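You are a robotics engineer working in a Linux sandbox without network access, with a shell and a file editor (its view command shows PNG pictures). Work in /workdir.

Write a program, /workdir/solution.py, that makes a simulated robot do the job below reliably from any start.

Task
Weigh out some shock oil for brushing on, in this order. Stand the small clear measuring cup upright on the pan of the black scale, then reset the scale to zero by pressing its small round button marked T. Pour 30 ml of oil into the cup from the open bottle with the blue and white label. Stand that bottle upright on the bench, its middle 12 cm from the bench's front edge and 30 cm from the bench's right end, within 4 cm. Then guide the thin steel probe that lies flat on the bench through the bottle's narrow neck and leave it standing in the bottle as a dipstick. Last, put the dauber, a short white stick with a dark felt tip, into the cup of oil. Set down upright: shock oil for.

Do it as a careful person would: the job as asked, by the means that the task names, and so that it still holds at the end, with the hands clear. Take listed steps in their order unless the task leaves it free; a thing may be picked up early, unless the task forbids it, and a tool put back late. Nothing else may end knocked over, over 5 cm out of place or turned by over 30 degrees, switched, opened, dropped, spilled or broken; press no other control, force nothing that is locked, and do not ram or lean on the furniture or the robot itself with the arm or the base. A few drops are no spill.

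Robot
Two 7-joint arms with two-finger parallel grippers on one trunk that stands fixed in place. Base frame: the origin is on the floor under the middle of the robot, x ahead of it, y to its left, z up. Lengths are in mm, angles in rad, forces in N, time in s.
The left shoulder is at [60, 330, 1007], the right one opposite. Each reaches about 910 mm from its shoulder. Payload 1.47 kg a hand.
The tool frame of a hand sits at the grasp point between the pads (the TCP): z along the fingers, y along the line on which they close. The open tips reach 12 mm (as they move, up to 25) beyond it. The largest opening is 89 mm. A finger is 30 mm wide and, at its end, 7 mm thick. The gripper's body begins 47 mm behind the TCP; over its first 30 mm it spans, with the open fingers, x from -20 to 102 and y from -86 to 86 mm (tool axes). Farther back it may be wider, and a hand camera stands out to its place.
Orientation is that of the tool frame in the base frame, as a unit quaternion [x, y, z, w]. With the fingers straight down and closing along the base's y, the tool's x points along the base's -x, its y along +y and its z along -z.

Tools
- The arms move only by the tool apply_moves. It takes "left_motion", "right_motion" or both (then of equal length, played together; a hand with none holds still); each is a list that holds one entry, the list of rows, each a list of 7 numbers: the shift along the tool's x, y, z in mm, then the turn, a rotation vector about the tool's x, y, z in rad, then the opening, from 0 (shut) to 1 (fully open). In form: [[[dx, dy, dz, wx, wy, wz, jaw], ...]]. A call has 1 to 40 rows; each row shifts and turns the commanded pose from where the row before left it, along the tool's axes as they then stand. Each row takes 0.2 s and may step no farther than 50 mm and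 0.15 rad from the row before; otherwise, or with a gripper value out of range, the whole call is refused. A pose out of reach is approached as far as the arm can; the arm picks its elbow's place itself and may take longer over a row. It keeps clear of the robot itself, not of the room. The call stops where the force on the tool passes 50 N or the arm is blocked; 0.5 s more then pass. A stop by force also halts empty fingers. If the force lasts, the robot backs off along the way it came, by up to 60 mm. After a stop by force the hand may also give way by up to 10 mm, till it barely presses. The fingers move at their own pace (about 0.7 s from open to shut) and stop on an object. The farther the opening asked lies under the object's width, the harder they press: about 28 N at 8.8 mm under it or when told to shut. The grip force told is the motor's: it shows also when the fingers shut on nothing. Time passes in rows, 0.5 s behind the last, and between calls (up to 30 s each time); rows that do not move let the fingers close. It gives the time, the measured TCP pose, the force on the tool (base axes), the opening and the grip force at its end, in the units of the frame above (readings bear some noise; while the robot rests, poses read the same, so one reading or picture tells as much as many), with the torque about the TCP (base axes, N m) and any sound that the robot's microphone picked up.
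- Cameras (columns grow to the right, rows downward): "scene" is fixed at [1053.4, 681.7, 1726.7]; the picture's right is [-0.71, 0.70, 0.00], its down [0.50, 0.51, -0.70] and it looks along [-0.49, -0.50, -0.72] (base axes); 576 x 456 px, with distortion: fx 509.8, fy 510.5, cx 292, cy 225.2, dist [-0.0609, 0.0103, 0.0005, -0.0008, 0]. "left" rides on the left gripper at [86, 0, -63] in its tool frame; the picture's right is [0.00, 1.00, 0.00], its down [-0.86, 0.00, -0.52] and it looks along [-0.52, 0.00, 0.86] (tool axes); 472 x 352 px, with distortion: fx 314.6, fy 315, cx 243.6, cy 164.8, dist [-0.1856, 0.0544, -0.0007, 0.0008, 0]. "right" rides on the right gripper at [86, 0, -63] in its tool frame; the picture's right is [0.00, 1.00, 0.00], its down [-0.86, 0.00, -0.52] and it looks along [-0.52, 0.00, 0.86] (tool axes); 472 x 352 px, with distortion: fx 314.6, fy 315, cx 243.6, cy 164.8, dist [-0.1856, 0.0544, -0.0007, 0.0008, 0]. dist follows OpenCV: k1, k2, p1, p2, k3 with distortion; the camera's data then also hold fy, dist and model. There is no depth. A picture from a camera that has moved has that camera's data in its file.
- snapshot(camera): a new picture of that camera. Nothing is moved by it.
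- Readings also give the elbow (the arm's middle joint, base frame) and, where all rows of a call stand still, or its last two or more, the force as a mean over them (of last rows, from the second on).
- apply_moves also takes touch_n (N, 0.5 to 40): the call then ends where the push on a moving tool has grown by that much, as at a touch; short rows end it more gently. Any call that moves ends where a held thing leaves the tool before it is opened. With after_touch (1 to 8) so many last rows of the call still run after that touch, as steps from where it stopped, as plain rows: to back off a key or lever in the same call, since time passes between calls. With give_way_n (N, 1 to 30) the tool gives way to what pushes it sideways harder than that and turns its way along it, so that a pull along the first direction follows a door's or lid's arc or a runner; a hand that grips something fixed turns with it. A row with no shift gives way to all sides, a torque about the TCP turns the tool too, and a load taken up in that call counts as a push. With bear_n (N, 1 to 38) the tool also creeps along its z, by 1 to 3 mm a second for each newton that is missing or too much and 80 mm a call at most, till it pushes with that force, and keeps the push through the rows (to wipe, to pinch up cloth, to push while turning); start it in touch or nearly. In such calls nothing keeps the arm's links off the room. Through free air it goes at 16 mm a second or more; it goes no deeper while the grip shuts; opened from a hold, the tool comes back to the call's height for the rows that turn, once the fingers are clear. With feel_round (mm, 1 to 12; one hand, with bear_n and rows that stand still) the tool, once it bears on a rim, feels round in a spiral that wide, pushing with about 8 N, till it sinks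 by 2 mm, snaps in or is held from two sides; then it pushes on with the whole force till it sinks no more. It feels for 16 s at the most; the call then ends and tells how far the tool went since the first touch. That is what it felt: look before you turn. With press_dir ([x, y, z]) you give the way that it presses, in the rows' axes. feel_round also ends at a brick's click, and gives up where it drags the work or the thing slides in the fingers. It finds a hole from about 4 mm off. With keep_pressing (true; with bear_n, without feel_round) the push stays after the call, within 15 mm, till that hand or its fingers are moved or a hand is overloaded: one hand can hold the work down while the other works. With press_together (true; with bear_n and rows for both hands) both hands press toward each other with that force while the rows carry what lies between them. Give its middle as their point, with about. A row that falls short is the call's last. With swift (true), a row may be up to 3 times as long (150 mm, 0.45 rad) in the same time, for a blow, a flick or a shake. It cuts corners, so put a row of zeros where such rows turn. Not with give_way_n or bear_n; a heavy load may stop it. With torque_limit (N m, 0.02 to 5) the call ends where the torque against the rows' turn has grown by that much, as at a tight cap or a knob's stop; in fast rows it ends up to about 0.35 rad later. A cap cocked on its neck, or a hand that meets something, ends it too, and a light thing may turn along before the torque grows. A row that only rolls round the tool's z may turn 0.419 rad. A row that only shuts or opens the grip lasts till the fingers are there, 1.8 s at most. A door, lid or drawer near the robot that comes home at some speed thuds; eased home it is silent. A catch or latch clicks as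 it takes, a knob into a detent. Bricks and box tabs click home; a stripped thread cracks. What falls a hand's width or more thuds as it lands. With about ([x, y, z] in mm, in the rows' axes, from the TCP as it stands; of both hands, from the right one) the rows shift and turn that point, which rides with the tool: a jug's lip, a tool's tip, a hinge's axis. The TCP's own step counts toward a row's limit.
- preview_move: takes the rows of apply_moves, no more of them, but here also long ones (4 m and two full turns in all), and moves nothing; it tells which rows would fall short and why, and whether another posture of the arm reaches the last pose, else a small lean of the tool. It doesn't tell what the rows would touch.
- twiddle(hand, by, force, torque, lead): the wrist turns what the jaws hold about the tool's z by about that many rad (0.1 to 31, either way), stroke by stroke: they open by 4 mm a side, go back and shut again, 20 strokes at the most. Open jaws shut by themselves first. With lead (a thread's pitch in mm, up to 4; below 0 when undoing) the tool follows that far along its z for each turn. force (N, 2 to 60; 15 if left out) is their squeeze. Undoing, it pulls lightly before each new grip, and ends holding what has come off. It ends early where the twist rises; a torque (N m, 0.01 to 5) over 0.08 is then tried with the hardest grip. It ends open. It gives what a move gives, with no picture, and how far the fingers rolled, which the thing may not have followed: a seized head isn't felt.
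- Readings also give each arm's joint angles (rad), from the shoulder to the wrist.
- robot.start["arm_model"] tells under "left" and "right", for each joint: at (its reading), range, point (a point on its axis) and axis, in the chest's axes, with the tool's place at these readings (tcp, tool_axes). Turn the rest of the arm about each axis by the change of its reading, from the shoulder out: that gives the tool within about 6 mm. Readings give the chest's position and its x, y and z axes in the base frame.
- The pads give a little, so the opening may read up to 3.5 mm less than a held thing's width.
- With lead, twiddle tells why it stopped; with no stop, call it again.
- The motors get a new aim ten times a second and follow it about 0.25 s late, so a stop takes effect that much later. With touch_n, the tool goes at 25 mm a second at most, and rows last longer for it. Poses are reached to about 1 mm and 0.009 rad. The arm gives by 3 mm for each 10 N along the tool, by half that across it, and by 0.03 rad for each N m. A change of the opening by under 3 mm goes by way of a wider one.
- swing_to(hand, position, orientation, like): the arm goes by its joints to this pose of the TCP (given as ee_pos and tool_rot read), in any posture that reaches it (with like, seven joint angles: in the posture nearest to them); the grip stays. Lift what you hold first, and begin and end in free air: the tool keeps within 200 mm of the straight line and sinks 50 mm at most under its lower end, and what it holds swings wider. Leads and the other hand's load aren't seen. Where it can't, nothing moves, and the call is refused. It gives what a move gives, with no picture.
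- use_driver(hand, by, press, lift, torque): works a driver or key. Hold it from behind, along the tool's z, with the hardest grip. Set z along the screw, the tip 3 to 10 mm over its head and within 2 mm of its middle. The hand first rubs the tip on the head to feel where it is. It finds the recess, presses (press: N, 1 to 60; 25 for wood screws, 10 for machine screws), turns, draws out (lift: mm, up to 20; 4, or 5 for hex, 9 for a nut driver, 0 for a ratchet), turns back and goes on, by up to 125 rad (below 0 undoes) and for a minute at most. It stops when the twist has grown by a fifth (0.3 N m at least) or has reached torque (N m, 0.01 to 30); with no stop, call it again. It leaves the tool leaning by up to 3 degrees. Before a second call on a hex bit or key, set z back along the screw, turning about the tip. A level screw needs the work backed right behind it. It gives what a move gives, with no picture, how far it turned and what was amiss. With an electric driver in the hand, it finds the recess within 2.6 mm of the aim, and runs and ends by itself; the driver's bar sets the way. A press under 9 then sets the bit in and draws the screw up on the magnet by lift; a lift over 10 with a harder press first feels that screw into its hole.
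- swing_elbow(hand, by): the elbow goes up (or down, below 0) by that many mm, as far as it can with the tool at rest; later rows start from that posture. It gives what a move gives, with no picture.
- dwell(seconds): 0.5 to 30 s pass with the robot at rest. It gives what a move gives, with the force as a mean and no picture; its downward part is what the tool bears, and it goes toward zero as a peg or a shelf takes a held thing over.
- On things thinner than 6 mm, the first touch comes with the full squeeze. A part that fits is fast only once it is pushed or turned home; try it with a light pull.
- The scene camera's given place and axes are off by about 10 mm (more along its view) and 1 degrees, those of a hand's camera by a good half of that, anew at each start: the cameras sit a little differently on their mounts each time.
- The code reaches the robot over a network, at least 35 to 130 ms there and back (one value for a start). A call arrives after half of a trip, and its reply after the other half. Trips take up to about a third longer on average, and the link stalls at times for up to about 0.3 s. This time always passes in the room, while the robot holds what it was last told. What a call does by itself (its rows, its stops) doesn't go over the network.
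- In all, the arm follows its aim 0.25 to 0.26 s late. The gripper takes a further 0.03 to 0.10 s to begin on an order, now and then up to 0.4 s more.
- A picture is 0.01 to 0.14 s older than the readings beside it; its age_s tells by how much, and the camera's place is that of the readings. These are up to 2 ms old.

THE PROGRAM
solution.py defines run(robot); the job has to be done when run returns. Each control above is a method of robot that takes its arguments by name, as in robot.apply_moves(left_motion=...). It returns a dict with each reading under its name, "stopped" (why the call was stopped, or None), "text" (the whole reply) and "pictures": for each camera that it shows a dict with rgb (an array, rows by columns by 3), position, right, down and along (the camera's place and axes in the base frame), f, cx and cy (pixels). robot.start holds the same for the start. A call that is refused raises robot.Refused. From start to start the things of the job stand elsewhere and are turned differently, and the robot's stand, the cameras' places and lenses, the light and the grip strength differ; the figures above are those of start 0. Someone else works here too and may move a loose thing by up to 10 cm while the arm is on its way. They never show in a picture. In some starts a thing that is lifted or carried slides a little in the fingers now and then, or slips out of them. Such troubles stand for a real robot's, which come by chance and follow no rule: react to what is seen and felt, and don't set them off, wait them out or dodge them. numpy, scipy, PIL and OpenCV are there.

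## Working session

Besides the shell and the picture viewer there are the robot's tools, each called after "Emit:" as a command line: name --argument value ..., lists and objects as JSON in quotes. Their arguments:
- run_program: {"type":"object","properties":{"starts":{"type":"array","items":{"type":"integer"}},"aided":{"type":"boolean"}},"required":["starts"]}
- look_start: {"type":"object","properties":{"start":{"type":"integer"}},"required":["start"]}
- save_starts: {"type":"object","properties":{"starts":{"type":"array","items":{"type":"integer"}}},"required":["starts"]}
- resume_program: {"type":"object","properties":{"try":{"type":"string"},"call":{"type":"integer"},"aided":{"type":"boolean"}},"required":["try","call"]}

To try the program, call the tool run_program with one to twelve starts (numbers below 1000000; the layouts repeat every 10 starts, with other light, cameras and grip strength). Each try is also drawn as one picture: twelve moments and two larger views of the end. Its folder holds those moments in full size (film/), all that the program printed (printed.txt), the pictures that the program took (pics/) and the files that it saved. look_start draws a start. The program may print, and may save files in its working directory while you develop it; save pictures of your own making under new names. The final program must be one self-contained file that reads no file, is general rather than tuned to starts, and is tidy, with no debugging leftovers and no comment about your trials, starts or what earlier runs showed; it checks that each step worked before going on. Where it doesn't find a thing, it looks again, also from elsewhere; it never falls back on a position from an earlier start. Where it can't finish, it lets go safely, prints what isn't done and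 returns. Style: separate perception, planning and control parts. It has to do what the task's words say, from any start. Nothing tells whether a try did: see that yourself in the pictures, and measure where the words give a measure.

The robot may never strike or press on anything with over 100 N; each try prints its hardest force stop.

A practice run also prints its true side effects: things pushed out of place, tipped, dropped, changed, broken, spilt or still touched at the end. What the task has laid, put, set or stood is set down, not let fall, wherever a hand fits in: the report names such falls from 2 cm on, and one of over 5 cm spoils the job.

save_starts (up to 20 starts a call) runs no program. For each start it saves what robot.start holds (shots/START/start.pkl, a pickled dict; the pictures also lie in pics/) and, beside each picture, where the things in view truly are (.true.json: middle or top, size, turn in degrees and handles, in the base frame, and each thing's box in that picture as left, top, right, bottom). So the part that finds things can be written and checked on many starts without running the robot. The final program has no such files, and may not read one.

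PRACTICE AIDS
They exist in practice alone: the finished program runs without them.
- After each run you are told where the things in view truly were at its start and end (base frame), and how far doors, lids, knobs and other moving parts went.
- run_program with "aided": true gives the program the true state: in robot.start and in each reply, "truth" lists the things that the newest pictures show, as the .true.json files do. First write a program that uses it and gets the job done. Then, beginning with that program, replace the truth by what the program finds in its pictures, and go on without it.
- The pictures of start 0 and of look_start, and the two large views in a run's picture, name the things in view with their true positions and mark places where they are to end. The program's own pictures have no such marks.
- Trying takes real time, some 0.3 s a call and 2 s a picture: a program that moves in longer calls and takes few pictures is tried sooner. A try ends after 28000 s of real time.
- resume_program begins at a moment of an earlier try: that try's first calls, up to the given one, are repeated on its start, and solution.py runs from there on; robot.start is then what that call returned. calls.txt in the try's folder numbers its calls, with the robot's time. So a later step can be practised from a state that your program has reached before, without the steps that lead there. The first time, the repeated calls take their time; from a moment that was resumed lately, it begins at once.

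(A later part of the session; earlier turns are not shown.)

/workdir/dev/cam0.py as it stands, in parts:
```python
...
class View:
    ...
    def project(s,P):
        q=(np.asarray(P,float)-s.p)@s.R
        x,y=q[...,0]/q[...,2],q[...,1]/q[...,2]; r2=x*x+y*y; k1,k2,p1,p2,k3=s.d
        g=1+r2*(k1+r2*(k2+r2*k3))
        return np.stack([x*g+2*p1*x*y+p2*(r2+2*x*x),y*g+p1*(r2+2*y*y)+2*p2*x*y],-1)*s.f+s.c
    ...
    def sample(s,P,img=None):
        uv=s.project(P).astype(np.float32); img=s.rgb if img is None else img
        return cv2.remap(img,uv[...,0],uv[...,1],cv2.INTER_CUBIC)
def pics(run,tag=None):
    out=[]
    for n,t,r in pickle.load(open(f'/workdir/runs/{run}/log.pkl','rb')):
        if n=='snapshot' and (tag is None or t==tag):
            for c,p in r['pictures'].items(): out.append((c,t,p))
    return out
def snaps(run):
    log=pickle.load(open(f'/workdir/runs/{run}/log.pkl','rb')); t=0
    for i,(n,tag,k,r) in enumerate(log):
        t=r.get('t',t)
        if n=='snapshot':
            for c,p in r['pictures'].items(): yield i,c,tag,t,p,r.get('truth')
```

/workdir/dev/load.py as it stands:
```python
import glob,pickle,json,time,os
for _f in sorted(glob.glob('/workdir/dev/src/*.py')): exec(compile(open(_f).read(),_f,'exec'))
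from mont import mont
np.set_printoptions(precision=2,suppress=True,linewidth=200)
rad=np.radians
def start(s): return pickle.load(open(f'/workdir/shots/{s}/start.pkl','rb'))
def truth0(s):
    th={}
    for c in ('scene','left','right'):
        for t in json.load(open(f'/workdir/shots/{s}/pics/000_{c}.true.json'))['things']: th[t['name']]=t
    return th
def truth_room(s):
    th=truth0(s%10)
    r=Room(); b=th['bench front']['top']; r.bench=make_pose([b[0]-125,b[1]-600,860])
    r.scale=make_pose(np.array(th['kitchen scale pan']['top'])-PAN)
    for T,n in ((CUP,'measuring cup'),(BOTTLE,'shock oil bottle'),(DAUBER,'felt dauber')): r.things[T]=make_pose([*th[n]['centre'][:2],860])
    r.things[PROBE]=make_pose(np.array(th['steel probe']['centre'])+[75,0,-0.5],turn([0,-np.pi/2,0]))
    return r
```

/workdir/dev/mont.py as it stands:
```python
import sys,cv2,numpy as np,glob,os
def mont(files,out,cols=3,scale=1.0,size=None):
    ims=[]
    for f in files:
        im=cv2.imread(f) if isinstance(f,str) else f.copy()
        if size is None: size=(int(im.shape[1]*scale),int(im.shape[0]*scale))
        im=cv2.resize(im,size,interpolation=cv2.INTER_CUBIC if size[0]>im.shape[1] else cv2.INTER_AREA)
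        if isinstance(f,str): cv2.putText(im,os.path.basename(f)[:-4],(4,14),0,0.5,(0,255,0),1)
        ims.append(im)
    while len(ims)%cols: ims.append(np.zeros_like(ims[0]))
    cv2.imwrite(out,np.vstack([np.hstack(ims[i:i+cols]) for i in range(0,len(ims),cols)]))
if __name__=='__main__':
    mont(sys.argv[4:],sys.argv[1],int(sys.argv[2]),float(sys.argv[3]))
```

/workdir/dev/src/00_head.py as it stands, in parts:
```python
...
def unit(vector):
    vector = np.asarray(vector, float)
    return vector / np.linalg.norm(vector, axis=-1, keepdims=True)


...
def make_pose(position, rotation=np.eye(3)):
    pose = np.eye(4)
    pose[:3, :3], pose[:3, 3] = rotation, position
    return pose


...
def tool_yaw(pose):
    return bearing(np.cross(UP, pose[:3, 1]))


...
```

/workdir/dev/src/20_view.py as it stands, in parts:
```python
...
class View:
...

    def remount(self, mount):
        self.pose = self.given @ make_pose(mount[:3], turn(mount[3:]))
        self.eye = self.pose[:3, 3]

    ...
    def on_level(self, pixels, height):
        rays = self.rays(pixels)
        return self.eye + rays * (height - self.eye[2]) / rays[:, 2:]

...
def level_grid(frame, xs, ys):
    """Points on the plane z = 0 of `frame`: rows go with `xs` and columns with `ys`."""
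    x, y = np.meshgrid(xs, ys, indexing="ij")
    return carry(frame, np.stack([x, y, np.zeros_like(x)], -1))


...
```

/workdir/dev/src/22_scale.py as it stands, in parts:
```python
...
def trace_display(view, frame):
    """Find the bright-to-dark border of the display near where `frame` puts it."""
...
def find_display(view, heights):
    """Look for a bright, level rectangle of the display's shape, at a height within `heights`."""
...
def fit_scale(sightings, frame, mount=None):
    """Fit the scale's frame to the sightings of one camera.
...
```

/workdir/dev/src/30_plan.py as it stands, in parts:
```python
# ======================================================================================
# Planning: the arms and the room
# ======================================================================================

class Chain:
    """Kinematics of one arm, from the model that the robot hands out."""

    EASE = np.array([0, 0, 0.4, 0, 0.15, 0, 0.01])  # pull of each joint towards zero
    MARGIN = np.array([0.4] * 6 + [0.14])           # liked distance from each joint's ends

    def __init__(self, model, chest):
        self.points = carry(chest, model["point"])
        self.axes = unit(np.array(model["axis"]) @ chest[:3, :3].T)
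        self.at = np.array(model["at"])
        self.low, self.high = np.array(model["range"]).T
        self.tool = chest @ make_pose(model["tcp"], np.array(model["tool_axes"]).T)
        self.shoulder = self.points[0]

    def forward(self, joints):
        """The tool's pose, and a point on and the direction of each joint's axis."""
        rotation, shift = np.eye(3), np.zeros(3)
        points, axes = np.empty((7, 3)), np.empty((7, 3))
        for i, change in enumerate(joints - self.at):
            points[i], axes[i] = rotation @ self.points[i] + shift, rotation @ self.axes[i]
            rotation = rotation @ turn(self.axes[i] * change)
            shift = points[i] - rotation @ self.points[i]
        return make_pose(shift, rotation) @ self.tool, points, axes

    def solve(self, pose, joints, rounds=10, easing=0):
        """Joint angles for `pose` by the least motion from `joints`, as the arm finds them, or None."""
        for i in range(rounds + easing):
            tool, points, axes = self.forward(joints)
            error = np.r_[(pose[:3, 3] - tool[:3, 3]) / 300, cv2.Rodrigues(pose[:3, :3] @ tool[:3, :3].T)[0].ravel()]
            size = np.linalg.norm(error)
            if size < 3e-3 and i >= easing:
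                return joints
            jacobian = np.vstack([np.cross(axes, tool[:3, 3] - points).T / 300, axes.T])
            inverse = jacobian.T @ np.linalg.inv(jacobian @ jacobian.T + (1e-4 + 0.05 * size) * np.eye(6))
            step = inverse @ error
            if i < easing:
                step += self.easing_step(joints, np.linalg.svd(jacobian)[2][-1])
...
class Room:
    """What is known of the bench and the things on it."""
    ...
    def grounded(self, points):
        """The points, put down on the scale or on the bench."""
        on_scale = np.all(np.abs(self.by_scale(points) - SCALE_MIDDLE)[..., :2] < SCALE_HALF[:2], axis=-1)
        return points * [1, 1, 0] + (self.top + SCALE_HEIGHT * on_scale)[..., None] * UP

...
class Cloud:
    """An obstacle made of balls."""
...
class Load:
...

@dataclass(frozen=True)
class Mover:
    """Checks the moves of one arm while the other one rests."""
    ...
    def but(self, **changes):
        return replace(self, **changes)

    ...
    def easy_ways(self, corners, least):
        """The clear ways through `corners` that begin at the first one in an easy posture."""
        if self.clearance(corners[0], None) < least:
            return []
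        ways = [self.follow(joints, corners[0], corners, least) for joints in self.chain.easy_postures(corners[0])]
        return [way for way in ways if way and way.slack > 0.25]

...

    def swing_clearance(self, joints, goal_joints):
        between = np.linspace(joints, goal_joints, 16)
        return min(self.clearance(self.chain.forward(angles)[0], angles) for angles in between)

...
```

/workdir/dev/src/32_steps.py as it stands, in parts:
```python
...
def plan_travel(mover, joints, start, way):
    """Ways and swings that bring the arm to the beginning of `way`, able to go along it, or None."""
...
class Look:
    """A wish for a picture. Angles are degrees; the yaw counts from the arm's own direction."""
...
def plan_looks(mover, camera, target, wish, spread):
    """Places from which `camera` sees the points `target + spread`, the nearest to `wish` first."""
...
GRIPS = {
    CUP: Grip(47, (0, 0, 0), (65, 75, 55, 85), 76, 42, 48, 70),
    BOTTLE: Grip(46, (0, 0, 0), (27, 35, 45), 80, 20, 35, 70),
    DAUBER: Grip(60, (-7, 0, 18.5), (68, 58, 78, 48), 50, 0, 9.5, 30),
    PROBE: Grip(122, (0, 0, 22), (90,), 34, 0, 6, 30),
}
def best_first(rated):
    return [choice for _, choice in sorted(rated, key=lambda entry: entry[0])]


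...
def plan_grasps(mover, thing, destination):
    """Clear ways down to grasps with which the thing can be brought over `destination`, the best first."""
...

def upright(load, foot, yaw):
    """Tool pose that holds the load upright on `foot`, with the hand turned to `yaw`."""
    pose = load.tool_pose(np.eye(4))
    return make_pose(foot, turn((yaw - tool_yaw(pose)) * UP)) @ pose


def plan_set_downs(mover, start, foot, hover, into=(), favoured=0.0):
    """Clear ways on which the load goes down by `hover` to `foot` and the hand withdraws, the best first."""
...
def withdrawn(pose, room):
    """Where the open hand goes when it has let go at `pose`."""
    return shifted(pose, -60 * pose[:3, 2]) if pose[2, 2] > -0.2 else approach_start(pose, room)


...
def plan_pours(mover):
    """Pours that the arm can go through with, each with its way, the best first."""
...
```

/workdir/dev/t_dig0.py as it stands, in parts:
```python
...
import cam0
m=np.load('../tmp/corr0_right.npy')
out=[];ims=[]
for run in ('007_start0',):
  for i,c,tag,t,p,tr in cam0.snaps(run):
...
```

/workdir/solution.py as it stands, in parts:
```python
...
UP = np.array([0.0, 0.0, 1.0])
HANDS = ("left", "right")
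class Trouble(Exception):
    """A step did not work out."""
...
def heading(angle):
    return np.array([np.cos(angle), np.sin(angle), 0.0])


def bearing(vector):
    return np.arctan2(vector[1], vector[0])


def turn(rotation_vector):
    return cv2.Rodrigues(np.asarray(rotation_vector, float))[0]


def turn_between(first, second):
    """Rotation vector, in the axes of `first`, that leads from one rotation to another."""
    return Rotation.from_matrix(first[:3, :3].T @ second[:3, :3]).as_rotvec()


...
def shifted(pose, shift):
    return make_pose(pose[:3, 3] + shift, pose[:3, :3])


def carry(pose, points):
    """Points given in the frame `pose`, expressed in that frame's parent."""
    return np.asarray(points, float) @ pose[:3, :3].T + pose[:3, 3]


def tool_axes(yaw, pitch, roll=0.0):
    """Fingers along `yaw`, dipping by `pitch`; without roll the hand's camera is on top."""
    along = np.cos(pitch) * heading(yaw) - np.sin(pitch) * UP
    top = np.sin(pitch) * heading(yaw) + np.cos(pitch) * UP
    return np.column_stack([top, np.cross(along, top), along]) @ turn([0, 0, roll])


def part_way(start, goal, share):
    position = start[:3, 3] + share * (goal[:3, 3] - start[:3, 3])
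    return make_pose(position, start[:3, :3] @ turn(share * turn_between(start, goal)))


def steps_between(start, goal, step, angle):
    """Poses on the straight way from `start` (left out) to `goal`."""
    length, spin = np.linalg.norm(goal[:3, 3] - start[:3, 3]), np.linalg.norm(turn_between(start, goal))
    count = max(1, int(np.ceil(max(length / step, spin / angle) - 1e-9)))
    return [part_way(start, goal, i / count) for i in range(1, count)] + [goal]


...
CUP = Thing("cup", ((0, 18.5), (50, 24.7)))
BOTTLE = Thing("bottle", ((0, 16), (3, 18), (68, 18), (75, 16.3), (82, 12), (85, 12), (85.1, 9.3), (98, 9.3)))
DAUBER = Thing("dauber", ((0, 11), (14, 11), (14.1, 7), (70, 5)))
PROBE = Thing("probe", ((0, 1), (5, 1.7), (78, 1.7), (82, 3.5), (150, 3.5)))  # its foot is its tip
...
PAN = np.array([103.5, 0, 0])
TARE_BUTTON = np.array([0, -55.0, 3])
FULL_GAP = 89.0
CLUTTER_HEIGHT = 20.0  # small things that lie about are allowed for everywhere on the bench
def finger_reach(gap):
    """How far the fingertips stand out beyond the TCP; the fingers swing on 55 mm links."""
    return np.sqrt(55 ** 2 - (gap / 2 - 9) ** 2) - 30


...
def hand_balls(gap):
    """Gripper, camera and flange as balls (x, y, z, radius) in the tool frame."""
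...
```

View /workdir/tmp/m.png

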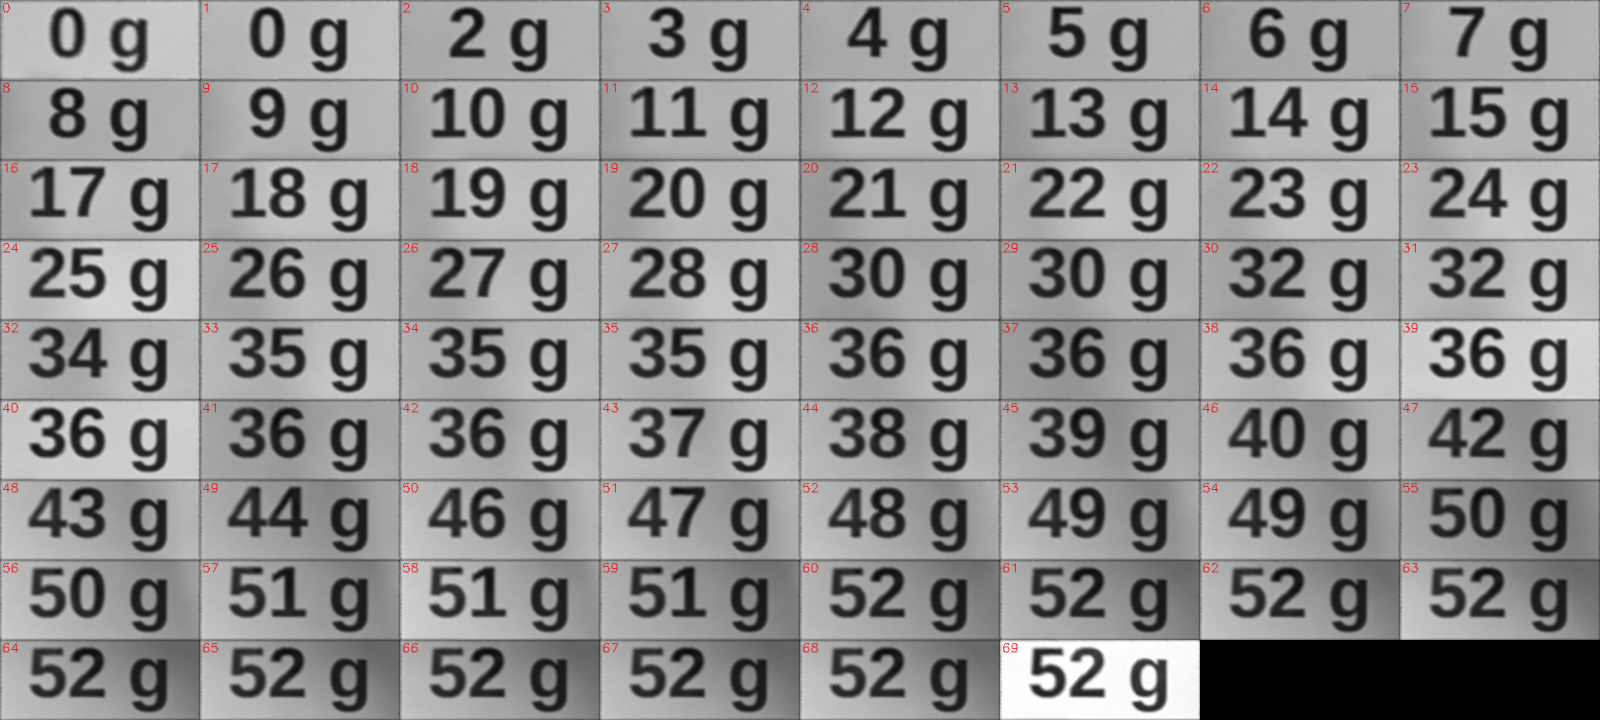

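```bash
cd /workdir/dev; cat > t_dig1.py <<'E'
from load import *
D=pickle.load(open('../tmp/disp7.pkl','rb'))
lab=[0,0,2,3,4,5,6,7,8,9,10,11,12,13,14,15,17,18,19,20,21,22,23,24,25,26,27,28,30,30,32,32,34,35,35,35,36,36,36,36,36,36,36,37,38,39,40,42,43,44,46,47,48,49,49,50,50,51,51,51]+[52]*10
acc={c:[] for c in '0123456789g'}
for (i,g),n in list(zip(D,lab))[:55]:
    if n==11: continue
    bg=cv2.GaussianBlur(cv2.morphologyEx(g,cv2.MORPH_CLOSE,np.ones((29,29))),(0,0),3); ink=1-g/bg
    s=str(n); xs=[-9.75] if len(s)==1 else [-15.7,-3.8]
    for c,x in zip(s+'g',xs+[xs[-1]+18.5]):
        X,Y=np.meshgrid(120+4*(x+np.arange(-5.875,6,0.25)),48+4*np.arange(-10.375,10.5,0.25))
        acc[c].append(cv2.remap(ink,X.astype('f'),Y.astype('f'),cv2.INTER_LINEAR))
G={c:np.mean(a,0) for c,a in acc.items()}
cv2.imwrite('../tmp/m.png',cv2.resize(255-255*np.clip(np.hstack(list(G.values())),0,1),None,fx=2.5,fy=2.5))
S={c:np.clip((g.reshape(21,4,12,4).mean((1,3))/0.8-0.5)*1.35+0.5,0,1) for c,g in G.items()}
for r in range(21):
    print('|'.join(''.join(' .+#'[int(round(3*v))] for v in S[c][r]) for c in S))
pickle.dump((S,lab),open('../tmp/glyphs.pkl','wb'))
E
python3 t_dig1.py
```

```text
    ....    |     ..     |    ....    |    ....    |       ..   |  ........  |     ...    | .......... |    ....    |    ...     |            
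  .+####+   |   .+##+    |  .+#####.  |  .+#####.  |      +##+  | .########+ |   +#####.  | ########## |  .######.  |  .#####+   |            
  +#######  |  +#####    | .########. | .########. |     +####  | +########. |  +#######. | ########## | .########. | .########  |            
 .##+  +##. | +##+###    | +##+  +##+ | +##.  +##+ |    .####+  | +##.       | .###. +##+ |       .##+ | +##.  .### | ###+  +##+ |            
 +##.  .##+ | .+..###    | +#+   .### | +#+   .##+ |    +#+##+  | +##.       | +##.   ..  |       +##. | ###    ### | ###   .### |  .+##+ .++.
 ###    ### |     ###    |       .##+ |       .##+ |   .#+.###  | +##. .     | ###        |      .##+  | +##.  .##+ |.##+    ### | .######+##.
 ###    ### |     ###    |       +##+ |      .+##. |  .##. +##  | +#######.  | ##+.++++   |      ###   | .##+..+##. |.###    ###.| ###+ .+###.
 ##+    +## |     ###    |      +###  |    +###+.  |  +#+  ##+  | +########. |.#########. |     +##.   |  .######.  | ###.  .###.|.###    ###.
 ##+    +## |     ###    |     +###.  |    +###+.  | .#+   ##+  | +##+..+### |.####+.###+ |     ###    |  +######+  | +###++####.|.##+    +##.
 ###    ### |     ###    |    +##+.   |     .+###. |.##.   ##+  |        ###.|.###.   ### |    +##.    | +##.  .##+ |  +########.|+##+    +##.
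 ###    ### |     ###    |   +##+     |        ### |+##++++###+.|        +##.| ###    +##.|    ###     |.##+    +##.|   .++. +## |.##+    +##.
 +##    ##+ |     ###    |  +##+      | ...    +##.|+###########|  .     +##.| ###    +##.|   .##+     |.##+    +##.|        ### |.##+    +##.
 +##.  .##+ |     ###    | +##+       |.###   .### |.++++++###+.|.###   .###.| +##.  .### |   +##.     |.###    ###.| .++   .##+ |.###   .###.
 .###++###. | ..++###+++ |.####++++++ | ####++###+ |       ###  | +###.+###+ | .###+.###+ |   +##.     | +##+..+### | +##+.+###  | +###..####.
  .######.  | +#########.|.########## | .#######+. |       ###  | .#######+  |  .######+  |   ###.     | .########. |  #######.  | .#####+###.
   .+##+.   | .+++++++++.| ++++++++++ |   ++##+.   |       .+.  |   .+##+.   |   .+##+.   |   .++      |   ++##++   |   +###+.   |   +++. +##.
            |            |            |            |            |            |            |            |            |            |        +##.
            |            |            |            |            |            |            |            |            |            | +##.  .### 
            |            |            |            |            |            |            |            |            |            | .########. 
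            |            |            |            |            |            |            |            |            |            |  .######.  
            |            |            |            |            |            |            |            |            |            |     ..     [ WARN:0@0.744] global loadsave.cpp:1063 imwrite_ Unsupported depth image for selected encoder is fallbacked to CV_8U.
```

```bash
cd /workdir/dev; python3 - <<'E'
import pickle,numpy as np
S,lab=pickle.load(open('../tmp/glyphs.pkl','rb'))
m=np.zeros((21,12)); m[8,3:9]=0.67; m[9:11,3:9]=1; S['-']=m
def block(cs): return '\n'.join(' '.join(''.join('.:+#'[int(round(3*v))] for v in S[c][r]) for c in cs) for r in range(16))
txt='''

# ======================================================================================
# Perception: the scale's reading
# ======================================================================================

GLYPH_ART = """
%s

%s
"""  # the display's letters, one sign for each square mm
GLYPH_ORDER = "0123456789g-"
DIGIT_PITCH, MINUS_PITCH, UNIT_PITCH = 11.9, 9.5, 18.5  # from the middle of a letter to that of the next
READINGS = range(-60, 100)


@functools.cache
def display_patterns():
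    """The ink of each possible reading, at 2 pixels per mm and in three degrees of blur."""
    glyphs = [[[".:+#".index(sign) for sign in row] for row in glyph]
              for block in GLYPH_ART.strip().split("\\n\\n") for glyph in zip(*map(str.split, block.splitlines()))]
    glyphs = dict(zip(GLYPH_ORDER, np.float32(glyphs)))
    patterns = []
    for number in READINGS:
        pitches = [MINUS_PITCH if sign == "-" else DIGIT_PITCH for sign in str(number)[:-1]] + [UNIT_PITCH]
        middles = np.cumsum([0] + pitches) - sum(pitches) / 2 - 0.5 + 1.2 * (number < 0)
        ink = sum(cv2.warpAffine(glyphs[sign], np.float32([[2, 0, 2 * middle + 40.5], [0, 2, 0.5]]), (104, 32))
                  for sign, middle in zip(f"{number}g", middles))
        blurred = np.array([cv2.GaussianBlur(ink, (0, 0), blur).ravel() for blur in (0.5, 1.4, 2.4)])
        patterns.append(unit(blurred - blurred.mean(axis=1, keepdims=True)))
    return np.float32(patterns)


def read_display(view, frame):
    """The grams that the display shows, or None if they cannot be read for sure."""
    points = level_grid(frame, np.arange(11.25, -10, -0.5), np.arange(27.25, -27.5, -0.5))
    grey = view.sample(view.rgb[..., 1], points)
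    paper = cv2.GaussianBlur(cv2.morphologyEx(grey, cv2.MORPH_CLOSE, np.ones((15, 15))), (0, 0), 2)
    ink = 1 - grey / (paper + 1)
    shifts = np.array([ink[row:row + 32, column:column + 104].ravel() for row in range(5) for column in range(7)])
    shifts = unit(shifts - shifts.mean(axis=1, keepdims=True) + 1e-9)
    misfits = 1 - (display_patterns() @ shifts.T).max(axis=(1, 2))
    best, second = np.argsort(misfits)[:2]
    return READINGS[best] if misfits[best] < min(0.15, 0.8 * misfits[second]) else None
''' % (block('012345'),block('6789g-'))
open('src/23_digits.py','w').write(txt[1:])
E
cat > t_dig2.py <<'E'
from load import *
import cam0,inspect
src=open('src/23_digits.py').read().replace("return READINGS[best] if misfits[best] < min(0.15, 0.8 * misfits[second]) else None","return READINGS[best],round(float(misfits[best]),3),READINGS[second],round(float(misfits[best]/misfits[second]),2)")
exec(src)
m=np.load('../tmp/corr0_right.npy'); S,lab=pickle.load(open('../tmp/glyphs.pkl','rb'))
k=0;res={}
for i,c,tag,t,p,tr in cam0.snaps('007_start0'):
    if c!='right' or tag is None or not (tag.startswith('pour') or tag=='end'): continue
    for blur in (0,1.5,2.5):
        q=dict(p)
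        if blur: q['rgb']=np.clip(cv2.GaussianBlur(p['rgb'].astype('f'),(0,0),blur)+np.random.randn(*p['rgb'].shape)*6,0,255)
        v=View(q,m)
        if not blur: s=find_display(v,(850,930)); f,_,e=fit_scale([s],make_pose([*s.frame[:2,3],878],s.frame[:3,:3]),m)
        t0=time.time(); r=read_display(v,f); dt=time.time()-t0; res.setdefault(blur,[]).append((lab[k],)+r)
    k+=1
for b,r in res.items():
    r=np.array(r); print(b,'wrong',r[r[:,0]!=r[:,1]],'misfit',r[:,2].min(),r[:,2].max(),'worst ratio',r[np.argsort(-r[:,4])[:4]].tolist(),dt)
for s in range(20):
    st=start(s); v=View(st['pictures']['right']); g=find_display(v,(700,1050)); f,_,e=fit_scale([g],make_pose(v.on_level(v.project(g.frame[:3,3]),878)[0],g.frame[:3,:3]),np.zeros(6)); print(read_display(v,f),end=' ')
E
python3 t_dig2.py
```

```text
0 wrong [] misfit 0.01 0.03 worst ratio [[51.0, 51.0, 0.03, 61.0, 0.37], [51.0, 51.0, 0.029, 61.0, 0.36], [51.0, 51.0, 0.029, 61.0, 0.35], [15.0, 15.0, 0.026, 16.0, 0.33]] 0.014899015426635742
1.5 wrong [] misfit 0.016 0.042 worst ratio [[51.0, 51.0, 0.042, 61.0, 0.54], [51.0, 51.0, 0.041, 61.0, 0.53], [51.0, 51.0, 0.038, 61.0, 0.53], [50.0, 50.0, 0.036, 60.0, 0.48]] 0.014899015426635742
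2.5 wrong [] misfit 0.044 0.113 worst ratio [[28.0, 28.0, 0.075, 26.0, 0.84], [38.0, 38.0, 0.086, 36.0, 0.81], [48.0, 48.0, 0.084, 46.0, 0.78], [8.0, 8.0, 0.07, 6.0, 0.75]] 0.014899015426635742
(0, 0.026, 6, 0.36) (0, 0.092, 9, 0.85) (0, 0.027, 6, 0.41) (0, 0.02, 6, 0.31) (0, 0.023, 6, 0.37) (0, 0.041, 6, 0.5) (0, 0.032, 6, 0.45) (0, 0.043, 6, 0.55) (0, 0.084, 9, 0.73) (0, 0.027, 6, 0.39) (0, 0.045, 6, 0.53) (0, 0.013, 9, 0.21) (0, 0.029, 9, 0.4) (0, 0.047, 6, 0.51) (0, 0.017, 6, 0.26) (0, 0.05, 9, 0.56) (0, 0.074, 9, 0.74) (0, 0.042, 6, 0.54) (0, 0.079, 9, 0.79) (0, 0.05, 9, 0.6) 
```

```bash
cd /workdir/dev; cat > src/40_control.py <<'E'

# ======================================================================================
# Control: one arm
# ======================================================================================

class Arm:
    """One arm: its readings, its commanded pose and its moves."""

    def __init__(self, robot, side, readings):
        self.robot, self.side, self.readings = robot, side, readings
        chest = make_pose(readings["chest position"], np.array(readings["chest axes"]).T)
        self.chain = Chain(readings["arm_model"][side], chest)
        self.camera = np.linalg.inv(self.pose) @ View(readings["pictures"][side]).pose  # in the tool frame
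        self.mount = np.zeros(6)
        self.aim = self.pose
        self.opening = FULL_GAP
        self.load = None

    @property
    def pose(self):
        rotation = Rotation.from_quat(self.readings[self.side + "_tool_rot"]).as_matrix()
        return make_pose(self.readings[self.side + "_ee_pos"], rotation)

    @property
    def joints(self):
        return np.array(self.readings[self.side + "_joint angles"])

    @property
    def gap(self):
        return self.readings[self.side + "_finger_gap"]

    def balls(self):
        hand = hand_balls(round(self.gap))
        return np.vstack([np.c_[carry(self.pose, hand[:, :3]), hand[:, 3]], self.chain.balls(self.joints)])

    def is_at(self, pose, distance=6.0, angle=0.04):
        return (np.linalg.norm(self.pose[:3, 3] - pose[:3, 3]) < distance
                and np.linalg.norm(turn_between(self.pose, pose)) < angle)

    def play(self, poses, **options):
        """One row for each pose. Returns why the arm stopped early, or None."""
        for first in range(0, len(poses), 40):
            rows = []
            for pose in poses[first:first + 40]:
                shift = self.aim[:3, :3].T @ (pose[:3, 3] - self.aim[:3, 3])
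                rows.append([*shift.tolist(), *turn_between(self.aim, pose).tolist(), self.opening / FULL_GAP])
                self.aim = pose
            reply = self.robot.apply_moves(**{self.side + "_motion": [rows]}, **options)
            self.readings.update(reply)
            if reply["stopped"] or not self.is_at(self.aim):
                self.aim = self.pose
                return reply["stopped"] or "it fell short"
        return None

    def move(self, *goals, step=45.0, angle=0.14, **options):
        """Straight moves through `goals`, with a gentle start and end."""
        poses, start = [], self.aim
        for goal in goals:
            poses += steps_between(start, goal, step, angle)
            start = goal
        first, before_last = poses[0], ([self.aim] + poses)[-2]
        poses[-1:] = [part_way(before_last, poses[-1], 0.7), poses[-1], poses[-1]]
        if len(poses) > 3:
            poses.insert(0, part_way(self.aim, first, 0.3))
        stop = self.play(poses, **options)
        if stop:
            raise Trouble(f"the {self.side} arm stopped: {stop}")

    def trim(self, goal, tolerance=0.8):
        """Take out what the arm's friction left of the way to `goal`."""
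        for _ in range(2):
            error = goal[:3, 3] - self.pose[:3, 3]
            if not tolerance < np.linalg.norm(error) < 6:
                break
            self.play([shifted(self.aim, 0.7 * error)])

    def touch(self, direction, distance, force=2.5, step=1.0):
        """Creep along `direction`; True if something was met within `distance`."""
        goal = shifted(self.aim, distance * direction)
        return self.play(steps_between(self.aim, goal, step, 1), touch_n=force) is not None

    def swing(self, pose, joints):
        reply = self.robot.swing_to(hand=self.side, position=pose[:3, 3].tolist(), like=joints.tolist(),
                                    orientation=Rotation.from_matrix(pose[:3, :3]).as_quat().tolist())
        self.readings.update(reply)
        self.aim = pose
        if reply["stopped"] or not self.is_at(pose):
            self.aim = self.pose
            raise Trouble(f"the {self.side} arm stopped: {reply['stopped']}")

    def set_opening(self, opening):
        self.opening = float(opening)
        self.play([self.aim])

    def wait(self, seconds):
        self.readings.update(self.robot.dwell(seconds=seconds))

E
cat > src/50_skills.py <<'E'

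# ======================================================================================
# Control: skills that join perception, planning and the arms
# ======================================================================================

CALIBRATION_LOOKS = (
    Look(0, 32, 290), Look(25, 35, 250, 50, (0.25, -0.2)), Look(-25, 35, 250, -50, (-0.25, -0.2)),
    Look(0, 8, 270, 0, (0.3, -0.35)), Look(0, 58, 245, 0, (0.0, 0.25)), Look(-35, 25, 260, 20, (-0.4, -0.25)),
    Look(35, 25, 260, -20, (0.4, -0.1)), Look(15, 15, 260, 35), Look(-15, 15, 260, -35))
SURVEY_LOOKS = (Look(0, 25, 340), Look(35, 15, 320), Look(-35, 35, 320))
SURVEY_PLACES = ((100, 440, 0), (100, 230, 0), (60, -330, 0))  # in the scale's frame
DISPLAY_CORNERS = np.array([[x, y, 0] for x in (-14, 14) for y in (-32, 0, 32)])


class Worker:
    """The robot at the bench."""

    def __init__(self, robot):
        self.robot = robot
        self.readings = dict(robot.start)
        self.arms = [Arm(robot, side, self.readings) for side in HANDS]
        self.room = None

    # ---- getting about

    def other(self, arm):
        return self.arms[1 - self.arms.index(arm)]

    def nearest(self, point):
        return min(self.arms, key=lambda arm: np.linalg.norm(point - arm.chain.shoulder))

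    def mover(self, arm):
        other = self.other(arm)
        resting = Mover(other.chain, self.room, None, other.gap, other.load, 0).balls(other.pose, other.joints)
        gap = arm.gap if arm.load else max(arm.gap, arm.opening)
        return Mover(arm.chain, self.room, Cloud(resting), gap, arm.load, self.room.clutter)

    def travel(self, arm, ways, purpose):
        """Go to the beginning of the first of `ways` that can be reached, and return that way."""
        mover = self.mover(arm)
        for way in itertools.islice(ways, 12):
            legs = plan_travel(mover, arm.joints, arm.aim, way)
            if legs:
                for leg in legs:
                    if isinstance(leg, Swing):
                        arm.swing(leg.pose, leg.joints)
                    else:
                        arm.move(*leg.corners, **({"step": 32, "angle": 0.1} if arm.load else {}))
                return way
        raise Trouble(f"the {arm.side} arm has no clear way to {purpose}")

    def park(self, arm):
        outside = np.sign(arm.chain.shoulder[1]) * 50
        places = [[arm.chain.shoulder[0] + ahead, arm.chain.shoulder[1] + outside, self.room.top + 260]
                  for ahead in (360, 420)]
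        mover = self.mover(arm)
        ways = (way for place in places for way in mover.easy_ways([make_pose(place, tool_axes(0, 1.0))], least=20))
        self.travel(arm, ways, "its rest")

    # ---- looking

    def view(self, arm):
        picture = self.robot.snapshot(camera=arm.side)["pictures"][arm.side]
        return View(picture, arm.mount, np.vstack([each.balls() for each in self.arms]))

    def look(self, arm, target, wish, spread=np.zeros((1, 3)), **changes):
        arm.opening = FULL_GAP
        self.travel(arm, plan_looks(self.mover(arm).but(**changes), arm.camera, target, wish, spread), "a look")
        return self.view(arm)

    def find_scale(self):
        """Find the scale; its display, seen from several sides, also tells how each hand's camera really sits."""
        pictures = self.readings["pictures"]
        lowest_hand = min(arm.pose[2, 3] for arm in self.arms)
        sightings = (find_display(View(pictures[name]), (lowest_hand - 500, lowest_hand - 80))
                     for name in ("right", "left", "scene"))
        sighting = next(filter(None, sightings), None)
        if sighting is None:
            raise Trouble("the scale was not found")
        self.room = Room(sighting.frame)
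        for arm in self.arms:
            self.park(arm)
        frames = []
        for arm in reversed(self.arms):
            frames.append(self.calibrate(arm))
            if arm is not self.arms[0]:
                self.park(arm)
        self.room.scale = part_way(*frames, 0.5)

    def calibrate(self, arm):
        sightings = []
        for wish in CALIBRATION_LOOKS:
            height = self.room.scale[2, 3]
            sighting = find_display(self.look(arm, self.room.scale[:3, 3], wish), (height - 120, height + 80))
            sightings += [sighting] if sighting else []
            if len(sightings) >= 3:
                self.room.scale, mount, misfit = fit_scale(sightings, self.room.scale)
                if len(sightings) >= 6 and misfit < 0.6:
                    arm.mount = mount
                    return self.room.scale
        raise Trouble(f"the {arm.side} camera could not be checked against the scale")

    def survey(self):
        views = []
        for place in SURVEY_PLACES:
            target = carry(self.room.scale, place)
            views.append(self.look(self.nearest(target), target, SURVEY_LOOKS[0]))
        self.room.bench = self.find_bench(views)
        for thing in (CUP, BOTTLE, DAUBER, PROBE):
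            self.room.things[thing] = self.find(thing, views)
        self.room.clutter = CLUTTER_HEIGHT

    def track(self, thing, views):
        """Measure a thing anew near its last place; False if it is not there any more."""
        pose = self.refind(thing, views)
        if pose is not None:
            self.room.things[thing] = pose
        return pose is not None

    # ---- handling

    def pick(self, arm, thing, destination):
        grip = GRIPS[thing]
        for _ in range(4):
            arm.opening = grip.gap
            way = self.travel(arm, plan_grasps(self.mover(arm), thing, destination), f"the {thing.name}")
            if self.reach_for(arm, thing, *way.corners):
                break
            arm.move(way.corners[0])
            self.survey()
        else:
            raise Trouble(f"the {thing.name} was not where it was seen")
        if thing is PROBE:
            if not arm.touch(-UP, 12):
                raise Trouble("the fingers did not meet the bench beside the probe")
            above_bench = shifted(arm.pose, 1.0 * UP)
            arm.move(above_bench)
            arm.trim(above_bench, 0.5)
        arm.set_opening(grip.opening)
        arm.load = Load(thing, centred(np.linalg.inv(arm.pose) @ self.room.things.pop(thing)))
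        self.check_grip(arm)
        arm.move(shifted(arm.aim, 45 * UP), step=15)
        self.check_grip(arm)

    def reach_for(self, arm, thing, start, grasp):
        """Go down to `grasp` in stages, looking at each; False if the thing has left its place."""
        planned = carry(self.room.things[thing], GRIPS[thing].height * UP)
        if thing is PROBE:
            grasp = shifted(grasp, 5 * UP)
        for share in (0.55, 1, 1):
            if not self.track(thing, [self.view(arm)]):
                return False
            shift = carry(self.room.things[thing], GRIPS[thing].height * UP) - planned
            if np.linalg.norm(shift) > 12:
                return False
            goal = shifted(part_way(start, grasp, share), shift)
            if share < 1:
                arm.move(goal, step=25)
            elif not arm.is_at(goal, 1.5):
                arm.move(goal, step=10, touch_n=6)
        return True

    def check_grip(self, arm):
        thing = arm.load.thing
        if abs(arm.gap - GRIPS[thing].width) > 4:
            raise Trouble(f"the {thing.name} is not in the fingers")

    def lower(self, arm, foot, gap):
        """Lower the load by feel until it stands on `foot`, from `gap` above it."""
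        goal = upright(arm.load, foot, tool_yaw(arm.aim))
        arm.move(shifted(goal, gap * UP), step=10, touch_n=3)
        arm.trim(shifted(goal, gap * UP))
        if not arm.touch(-UP, gap + 10):
            raise Trouble(f"the {arm.load.thing.name} met nothing to stand on")
        self.check_grip(arm)

    def let_go(self, arm):
        thing, pose = arm.load.thing, arm.pose @ arm.load.pose
        arm.set_opening(GRIPS[thing].release)
        arm.load = None
        self.room.things[thing] = pose
        arm.move(withdrawn(arm.aim, self.room), step=15)

    def hover(self, arm, foot, height, **wishes):
        ways = plan_set_downs(self.mover(arm), arm.aim, foot, height, **wishes)
        self.travel(arm, ways, f"the place for the {arm.load.thing.name}")
        self.check_grip(arm)

E
cat > src/60_job.py <<'E'

# ======================================================================================
# The job
# ======================================================================================

OIL_GRAMS = 30 * 0.97            # 30 ml of silicone shock oil
BOTTLE_PLACE = (120, 300, 0)     # from the bench's front edge and from its right end


class Job(Worker):

    def stand_cup_on_pan(self):
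        arm = self.nearest(self.room.things[CUP][:3, 3])
        pan = carry(self.room.scale, PAN)
        self.park(self.other(arm))
        self.pick(arm, CUP, pan)
        self.hover(arm, pan, 30)
        self.measure_load(arm, [self.view(arm)])
        self.lower(arm, pan, 6)
        self.let_go(arm)
        self.track(CUP, [self.view(arm)])
        self.park(arm)

    def reset_scale(self):
        button = carry(self.room.scale, TARE_BUTTON)
        arm = self.nearest(button)
        arm.opening = 0.0
        way = self.travel(arm, plan_presses(self.mover(arm), button), "the tare button")
        self.view(arm)
        arm.move(way.corners[1], step=20)
        arm.trim(way.corners[1])
        arm.touch(-UP, 12, force=5)
        arm.move(way.corners[0], step=20)
        view = self.look(arm, self.room.scale[:3, 3], DISPLAY_LOOK, DISPLAY_CORNERS)
        self.track(CUP, [view])
        if self.read(view) != 0:
            raise Trouble("the scale does not show zero")

    def read(self, view):
        sighting = trace_display(view, self.room.scale)
        if len(sighting.pixels) < 25:
            return None
        return read_display(view, fit_scale([sighting], self.room.scale, view.mount)[0])

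    def pour_oil(self):
        arm = self.nearest(self.room.things[BOTTLE][:3, 3])
        watcher = self.other(arm)
        self.pick(arm, BOTTLE, self.room.things[CUP][:3, 3])
        self.measure_load(arm, [self.view(arm)])
        pours = plan_pours(self.mover(arm))
        way = self.travel(arm, (way for _, way in pours), "the cup")
        pour = next(pour for pour, its_way in pours if its_way is way)
        swept = Cloud(self.mover(arm).swept(arm.joints, way.corners))
        self.look(watcher, self.room.scale[:3, 3], DISPLAY_LOOK, DISPLAY_CORNERS, other=swept)
        self.view(arm)
        cup = self.room.things[CUP]
        tilt = 60.0
        arm.move(*[pour.pose(arm.load, cup, degrees) for degrees in (50, tilt)], angle=0.07)
        self.measure_load(arm, [self.view(arm), self.view(watcher)])
        history = []
        while tilt < pour.STEEPEST:
            grams = self.read(self.view(watcher))
            if grams is None:
                raise Trouble("the display cannot be read")
            history.append((self.readings["t"], grams))
            since, before = history[max(0, len(history) - 4)]
            flow = (grams - before) / max(history[-1][0] - since, 0.5)
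            if grams + 0.8 * flow + 0.3 >= OIL_GRAMS:
                break
            wanted = np.clip((OIL_GRAMS - grams) / 7, 0.45, 1.8)
            tilt += 2.0 if grams == 0 else 0.0 if flow > wanted else 0.5 * wanted + 0.2
            arm.play([pour.pose(arm.load, cup, tilt)])
        arm.play([pour.pose(arm.load, cup, degrees) for degrees in np.arange(tilt - 6, pour.READY, -6)])
        arm.wait(2)
        print("poured", history, tilt, self.read(self.view(watcher)))
        self.park(watcher)

    def stand_bottle(self):
        arm = next(arm for arm in self.arms if arm.load)
        place = carry(self.room.bench, BOTTLE_PLACE)
        self.hover(arm, place, 45)
        self.measure_load(arm, [self.view(arm)])
        self.lower(arm, place, 6)
        self.let_go(arm)
        self.track(BOTTLE, [self.view(arm)])
        self.park(arm)

    def stand_probe_in_bottle(self):
        arm = self.nearest(self.room.things[PROBE][:3, 3])
        watcher = self.other(arm)
        floor = self.room.things[BOTTLE][:3, 3] + 3 * UP
        self.pick(arm, PROBE, floor)
        self.view(arm)
        self.hover(arm, floor, 125, into=(BOTTLE,), favoured=0.3)
        spread = np.outer([-30, 0, 60, 100], UP)
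        views = [self.look(watcher, floor + 110 * UP, wish, spread, skip=(BOTTLE,)) for wish in NECK_LOOKS]
        self.track(BOTTLE, views)
        self.measure_load(arm, views)
        floor = self.room.things[BOTTLE][:3, 3] + 3 * UP
        for height in (103, 75):
            goal = upright(arm.load, floor + height * UP, tool_yaw(arm.aim))
            arm.move(goal, step=4, touch_n=2.5)
            arm.trim(goal)
            self.view(watcher)
        self.lower(arm, floor, 8)
        self.view(watcher)
        self.let_go(arm)
        self.view(watcher)
        self.park(arm)

    def put_dauber_in_cup(self):
        arm = self.nearest(self.room.things[DAUBER][:3, 3])
        watcher = self.other(arm)
        floor = self.room.things[CUP][:3, 3] + 2 * UP
        self.pick(arm, DAUBER, floor)
        self.view(arm)
        self.hover(arm, floor, 70, into=(CUP,))
        views = [self.look(watcher, floor + 50 * UP, CUP_LOOK, np.outer([-40, 0, 50], UP), skip=(CUP,)), self.view(arm)]
        self.track(CUP, views)
        self.measure_load(arm, views)
        self.lower(arm, self.room.things[CUP][:3, 3] + 2 * UP, 6)
        self.view(watcher)
        self.let_go(arm)
        self.view(arm)
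        self.view(watcher)

    def clear_hands(self):
        for arm in self.arms:
            self.park(arm)


DISPLAY_LOOK = Look(15, 20, 210, 0, (0.0, 0.08))
NECK_LOOKS = (Look(-15, 2, 210), Look(35, 2, 210))
CUP_LOOK = Look(15, 10, 230)


def run(robot):
    job = Job(robot)
    for step in (job.find_scale, job.survey, job.stand_cup_on_pan, job.reset_scale, job.pour_oil, job.stand_bottle,
                 job.stand_probe_in_bottle, job.put_dauber_in_cup, job.clear_hands):
        step()
E
python3 - <<'E'
s=open('src/20_view.py').read()
s=s.replace("    def remount(self, mount):\n","    def remount(self, mount):\n        self.mount = mount\n")
open('src/20_view.py','w').write(s)
s=open('src/30_plan.py').read()
s=s.replace('''    def swing_clearance(''','''    def swept(self, joints, corners):
        """Balls that fill the space which arm, hand and load take at `corners`."""
        postures = itertools.accumulate(corners, lambda angles, pose: self.chain.solve(pose, angles, 30), initial=joints)
        return np.vstack([self.balls(pose, angles) for pose, angles in zip(corners, list(postures)[1:])])

    def swing_clearance(''')
open('src/30_plan.py','w').write(s)
s=open('src/32_steps.py').read()
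s=s.replace('''def upright(''','''def centred(pose):
    """A thing's pose in the tool frame once the pads have closed on it: its axis lies midway between them."""
    axis = unit(pose[:3, 2] * [1, 0, 1])
    return make_pose(pose[:3, 3] * [1, 0, 1], np.column_stack([np.cross([0, 1, 0], axis), [0, 1, 0], axis]))


def upright(''')
s=s.replace('''@dataclass(frozen=True)
class Pour:''','''def plan_presses(mover, button):
    """Clear ways on which the shut fingers come straight down to just above `button`, the best first."""
    outward = bearing(button - mover.chain.shoulder)
    rated = []
    for aside in np.radians(np.arange(-60, 61, 15)):
        close = make_pose(button + (finger_reach(0) + 5) * UP, tool_axes(outward + aside, np.pi / 2))
        for way in mover.but(gap=0, clutter=0).easy_ways([shifted(close, 70 * UP), close], least=4):
            rated.append((0.15 * aside ** 2 - way.merit, way))
    return best_first(rated)


@dataclass(frozen=True)
class Pour:''')
open('src/32_steps.py','w').write(s)
E
cat > dbg.py <<'E'

import pickle, time, sys, traceback
np.set_printoptions(precision=1,suppress=True,linewidth=200)
rad=np.radians
NAMES={CUP:'measuring cup',BOTTLE:'shock oil bottle',DAUBER:'felt dauber',PROBE:'steel probe'}
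class Spy:
    """logs every call"""
    def __init__(s,robot):
        s._r=robot; s.start=robot.start; s.Refused=robot.Refused; s.log=[('start',None,{},robot.start,{})]; s.truth={}; s.t=0; s.job=None
        s._take(robot.start)
    def _take(s,r):
        for t in r.get('truth',[]): s.truth[t['name']]=t
        s.t=r.get('t',s.t)
    def __getattr__(s,name):
        f=getattr(s._r,name)
        def g(**k):
            r=f(**k); s._take(r); fr=sys._getframe(1); st=[]
            while fr is not None and fr.f_code.co_name!='run': st.append(fr.f_code.co_name); fr=fr.f_back
            j=s.job; info={}
            if name=='snapshot' and j is not None and j.room is not None:
                info=dict(mount={a.side:a.mount for a in j.arms},scale=j.room.scale,things={t.name:p for t,p in j.room.things.items()},
                  load={a.side:(a.load.thing.name,a.load.pose) for a in j.arms if a.load},pose={a.side:a.pose for a in j.arms},gap={a.side:a.gap for a in j.arms},joints={a.side:a.joints for a in j.arms})
            q=dict(r)
            if 'pictures' in q: q['pictures']={c:{**p,'rgb':cv2.imencode('.png',p['rgb'])[1]} for c,p in q['pictures'].items()}
            s.log.append((name,'/'.join(st[::-1]),{a:b for a,b in k.items() if 'motion' not in a},q,info))
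            if r.get('stopped') and not ('touch' in st): print('  [%d] %s stopped: %s'%(len(s.log)-1,'/'.join(st[::-1]),r['stopped'][:110]))
            if r.get('heard') and 'reset_scale' not in st: print('  [%d]'%(len(s.log)-1),'heard',r['heard'])
            return r
        return g
    def save(s):
        pickle.dump(s.log,open('log.pkl','wb'))
_run=run; _init=Worker.__init__
def _init2(self,robot):
    _init(self,robot); robot.job=self
Worker.__init__=_init2
def run(robot):
    spy=Spy(robot)
    try: _run(spy)
    except Exception: print(traceback.format_exc()[-700:])
    finally: spy.save(); print('t',round(spy.t),'calls',len(spy.log))
E
cat > stub.py <<'E'

def true_pose(self,thing):
    t=self.robot.truth[NAMES[thing]]; c=np.array(t['centre'])
    if thing is PROBE:
        d=heading(rad(t['yaw']+90)); return make_pose(np.array([*c[:2],863.5])+75*d,turn(np.cross(UP,-d)*np.pi/2))
    return make_pose(self.room.grounded(c))
Worker.find=lambda self,thing,views: true_pose(self,thing)
Worker.refind=lambda self,thing,views: true_pose(self,thing)
Worker.measure_load=lambda self,arm,views: None
def _fb(self,views):
    b=self.robot.truth['bench front']['top']; return make_pose([b[0]-125,b[1]-600,self.room.top])
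Worker.find_bench=_fb
E
cat src/*.py dbg.py stub.py > ../solution.py; python3 -c "import ast;ast.parse(open('../solution.py').read())"; python3 -m pyflakes ../solution.py 2>&1 | head
```

```text
python3.13: No module named pyflakes
```

Emit:
run_program --starts '[0]' --aided true

```text
start 0: the program ran to its end; ended at 210 s after 159 calls; force stops 0; side effects: shock oil tipped; spilled 28 ml or g; shock oil is still touched; something was spilt; picture: runs/008_start0/film.png
truly, at the start (base frame, mm): measuring cup middle [692.0, 233.0, 885.0], turned 98.0 degrees; kitchen scale pan top [638.0, 0.0, 878.0], turned -90.0 degrees; kitchen scale tare button middle [534.0, -55.0, 879.0], slid to -0.0 (shut 0.0, open 2.0); shock oil bottle middle [581.0, 236.0, 909.0], turned -122.0 degrees; bench front top [605.0, 100.0, 860.0], turned -90.0 degrees; steel probe middle [575.0, -320.0, 863.0], turned -90.0 degrees; shock oil top [581.0, 236.0, 864.0], turned -122.0 degrees; felt dauber middle [492.0, 402.0, 895.0], turned -155.0 degrees; kitchen scale middle [620.0, 0.0, 869.0], turned -90.0 degrees
truly, at the end (base frame, mm): measuring cup middle [638.0, 0.0, 903.0], turned 107.0 degrees; kitchen scale pan top [638.0, 0.0, 878.0], turned -90.0 degrees; kitchen scale tare button middle [534.0, -55.0, 879.0], slid to -0.0 (shut 0.0, open 2.0); shock oil bottle middle [697.0, 70.0, 926.0], turned 163.0 degrees; bench front top [605.0, 100.0, 860.0], turned -90.0 degrees; steel probe middle [575.0, -320.0, 863.0], turned -90.0 degrees; shock oil top [718.0, 93.0, 893.0], turned 163.0 degrees; felt dauber middle [492.0, 402.0, 895.0], turned -155.0 degrees; kitchen scale middle [620.0, 0.0, 869.0], turned -90.0 degrees; tin of tyre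 dressing middle [770.0, 100.0, 864.0], turned -90.0 degrees; spare wheel middle [795.0, 35.0, 873.0], turned -90.0 degrees; spare wheel middle [826.0, -53.0, 873.0], turned -50.0 degrees; spare wheel middle [883.0, 54.0, 873.0], turned -10.0 degrees; block of solder cups middle [818.0, 208.0, 872.0], turned -76.0 degrees; spare wheel middle [904.0, -22.0, 873.0], turned 30.0 degrees; iron stand middle [940.0, 140.0, 881.0], turned -90.0 degrees
truly, parts that move: kitchen scale tare button slides from 0 (shut) to 2 (open) mm: -0 at the start, -0 to 1.4 on the way, -0 at the end; steering wheel of the transmitter turns from 0 (shut) to 35 (open) degrees: -0 at the start, -0 to -0 on the way, -0 at the end; transmitter switch slides from 0 (shut) to 8 (open) mm: 0 at the start, 0 to 0 on the way, 0 at the end; battery hatch turns from 0 (shut) to 150 (open) degrees: -0 at the start, -0 to -0 on the way, -0 at the end
poured [(177.5, 0), (178.6, 0), (179.5, 0), (180.4, 0), (181.3, 0), (182.3, 0), (183.2, 0), (184.2, 0), (185.2, 0), (186.2, 0), (187.0, 2), (188.0, 4), (189.0, 6), (189.9, 7), (190.8, 8), (191.7, 10), (192.6, 11), (193.5, 11), (194.4, 12), (195.4, 13), (196.3, 14), (197.2, 16), (198.1, 17), (199.0, 35)] 93.16428571428565 0
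Traceback (most recent call last):
  File "solution.py", line 1293, in run
    try: _run(spy)
         ~~~~^^^^^
  File "solution.py", line 1255, in run
    step()
    ~~~~^^
  File "solution.py", line 1195, in stand_bottle
    self.hover(arm, place, 45)
    ~~~~~~~~~~^^^^^^^^^^^^^^^^
  File "solution.py", line 1112, in hover
    self.travel(arm, ways, f"the place for the {arm.load.thing.name}")
    ~~~~~~~~~~~^^^^^^^^^^^^^^^^^^^^^^^^^^^^^^^^^^^^^^^^^^^^^^^^^^^^^^^
  File "solution.py", line 976, in travel
    raise Trouble(f"the {arm.side} arm has no clear way to {purpose}")
<run_path>.Trouble: the left arm has no clear way to the place for the bottle

t 210 calls 160
```

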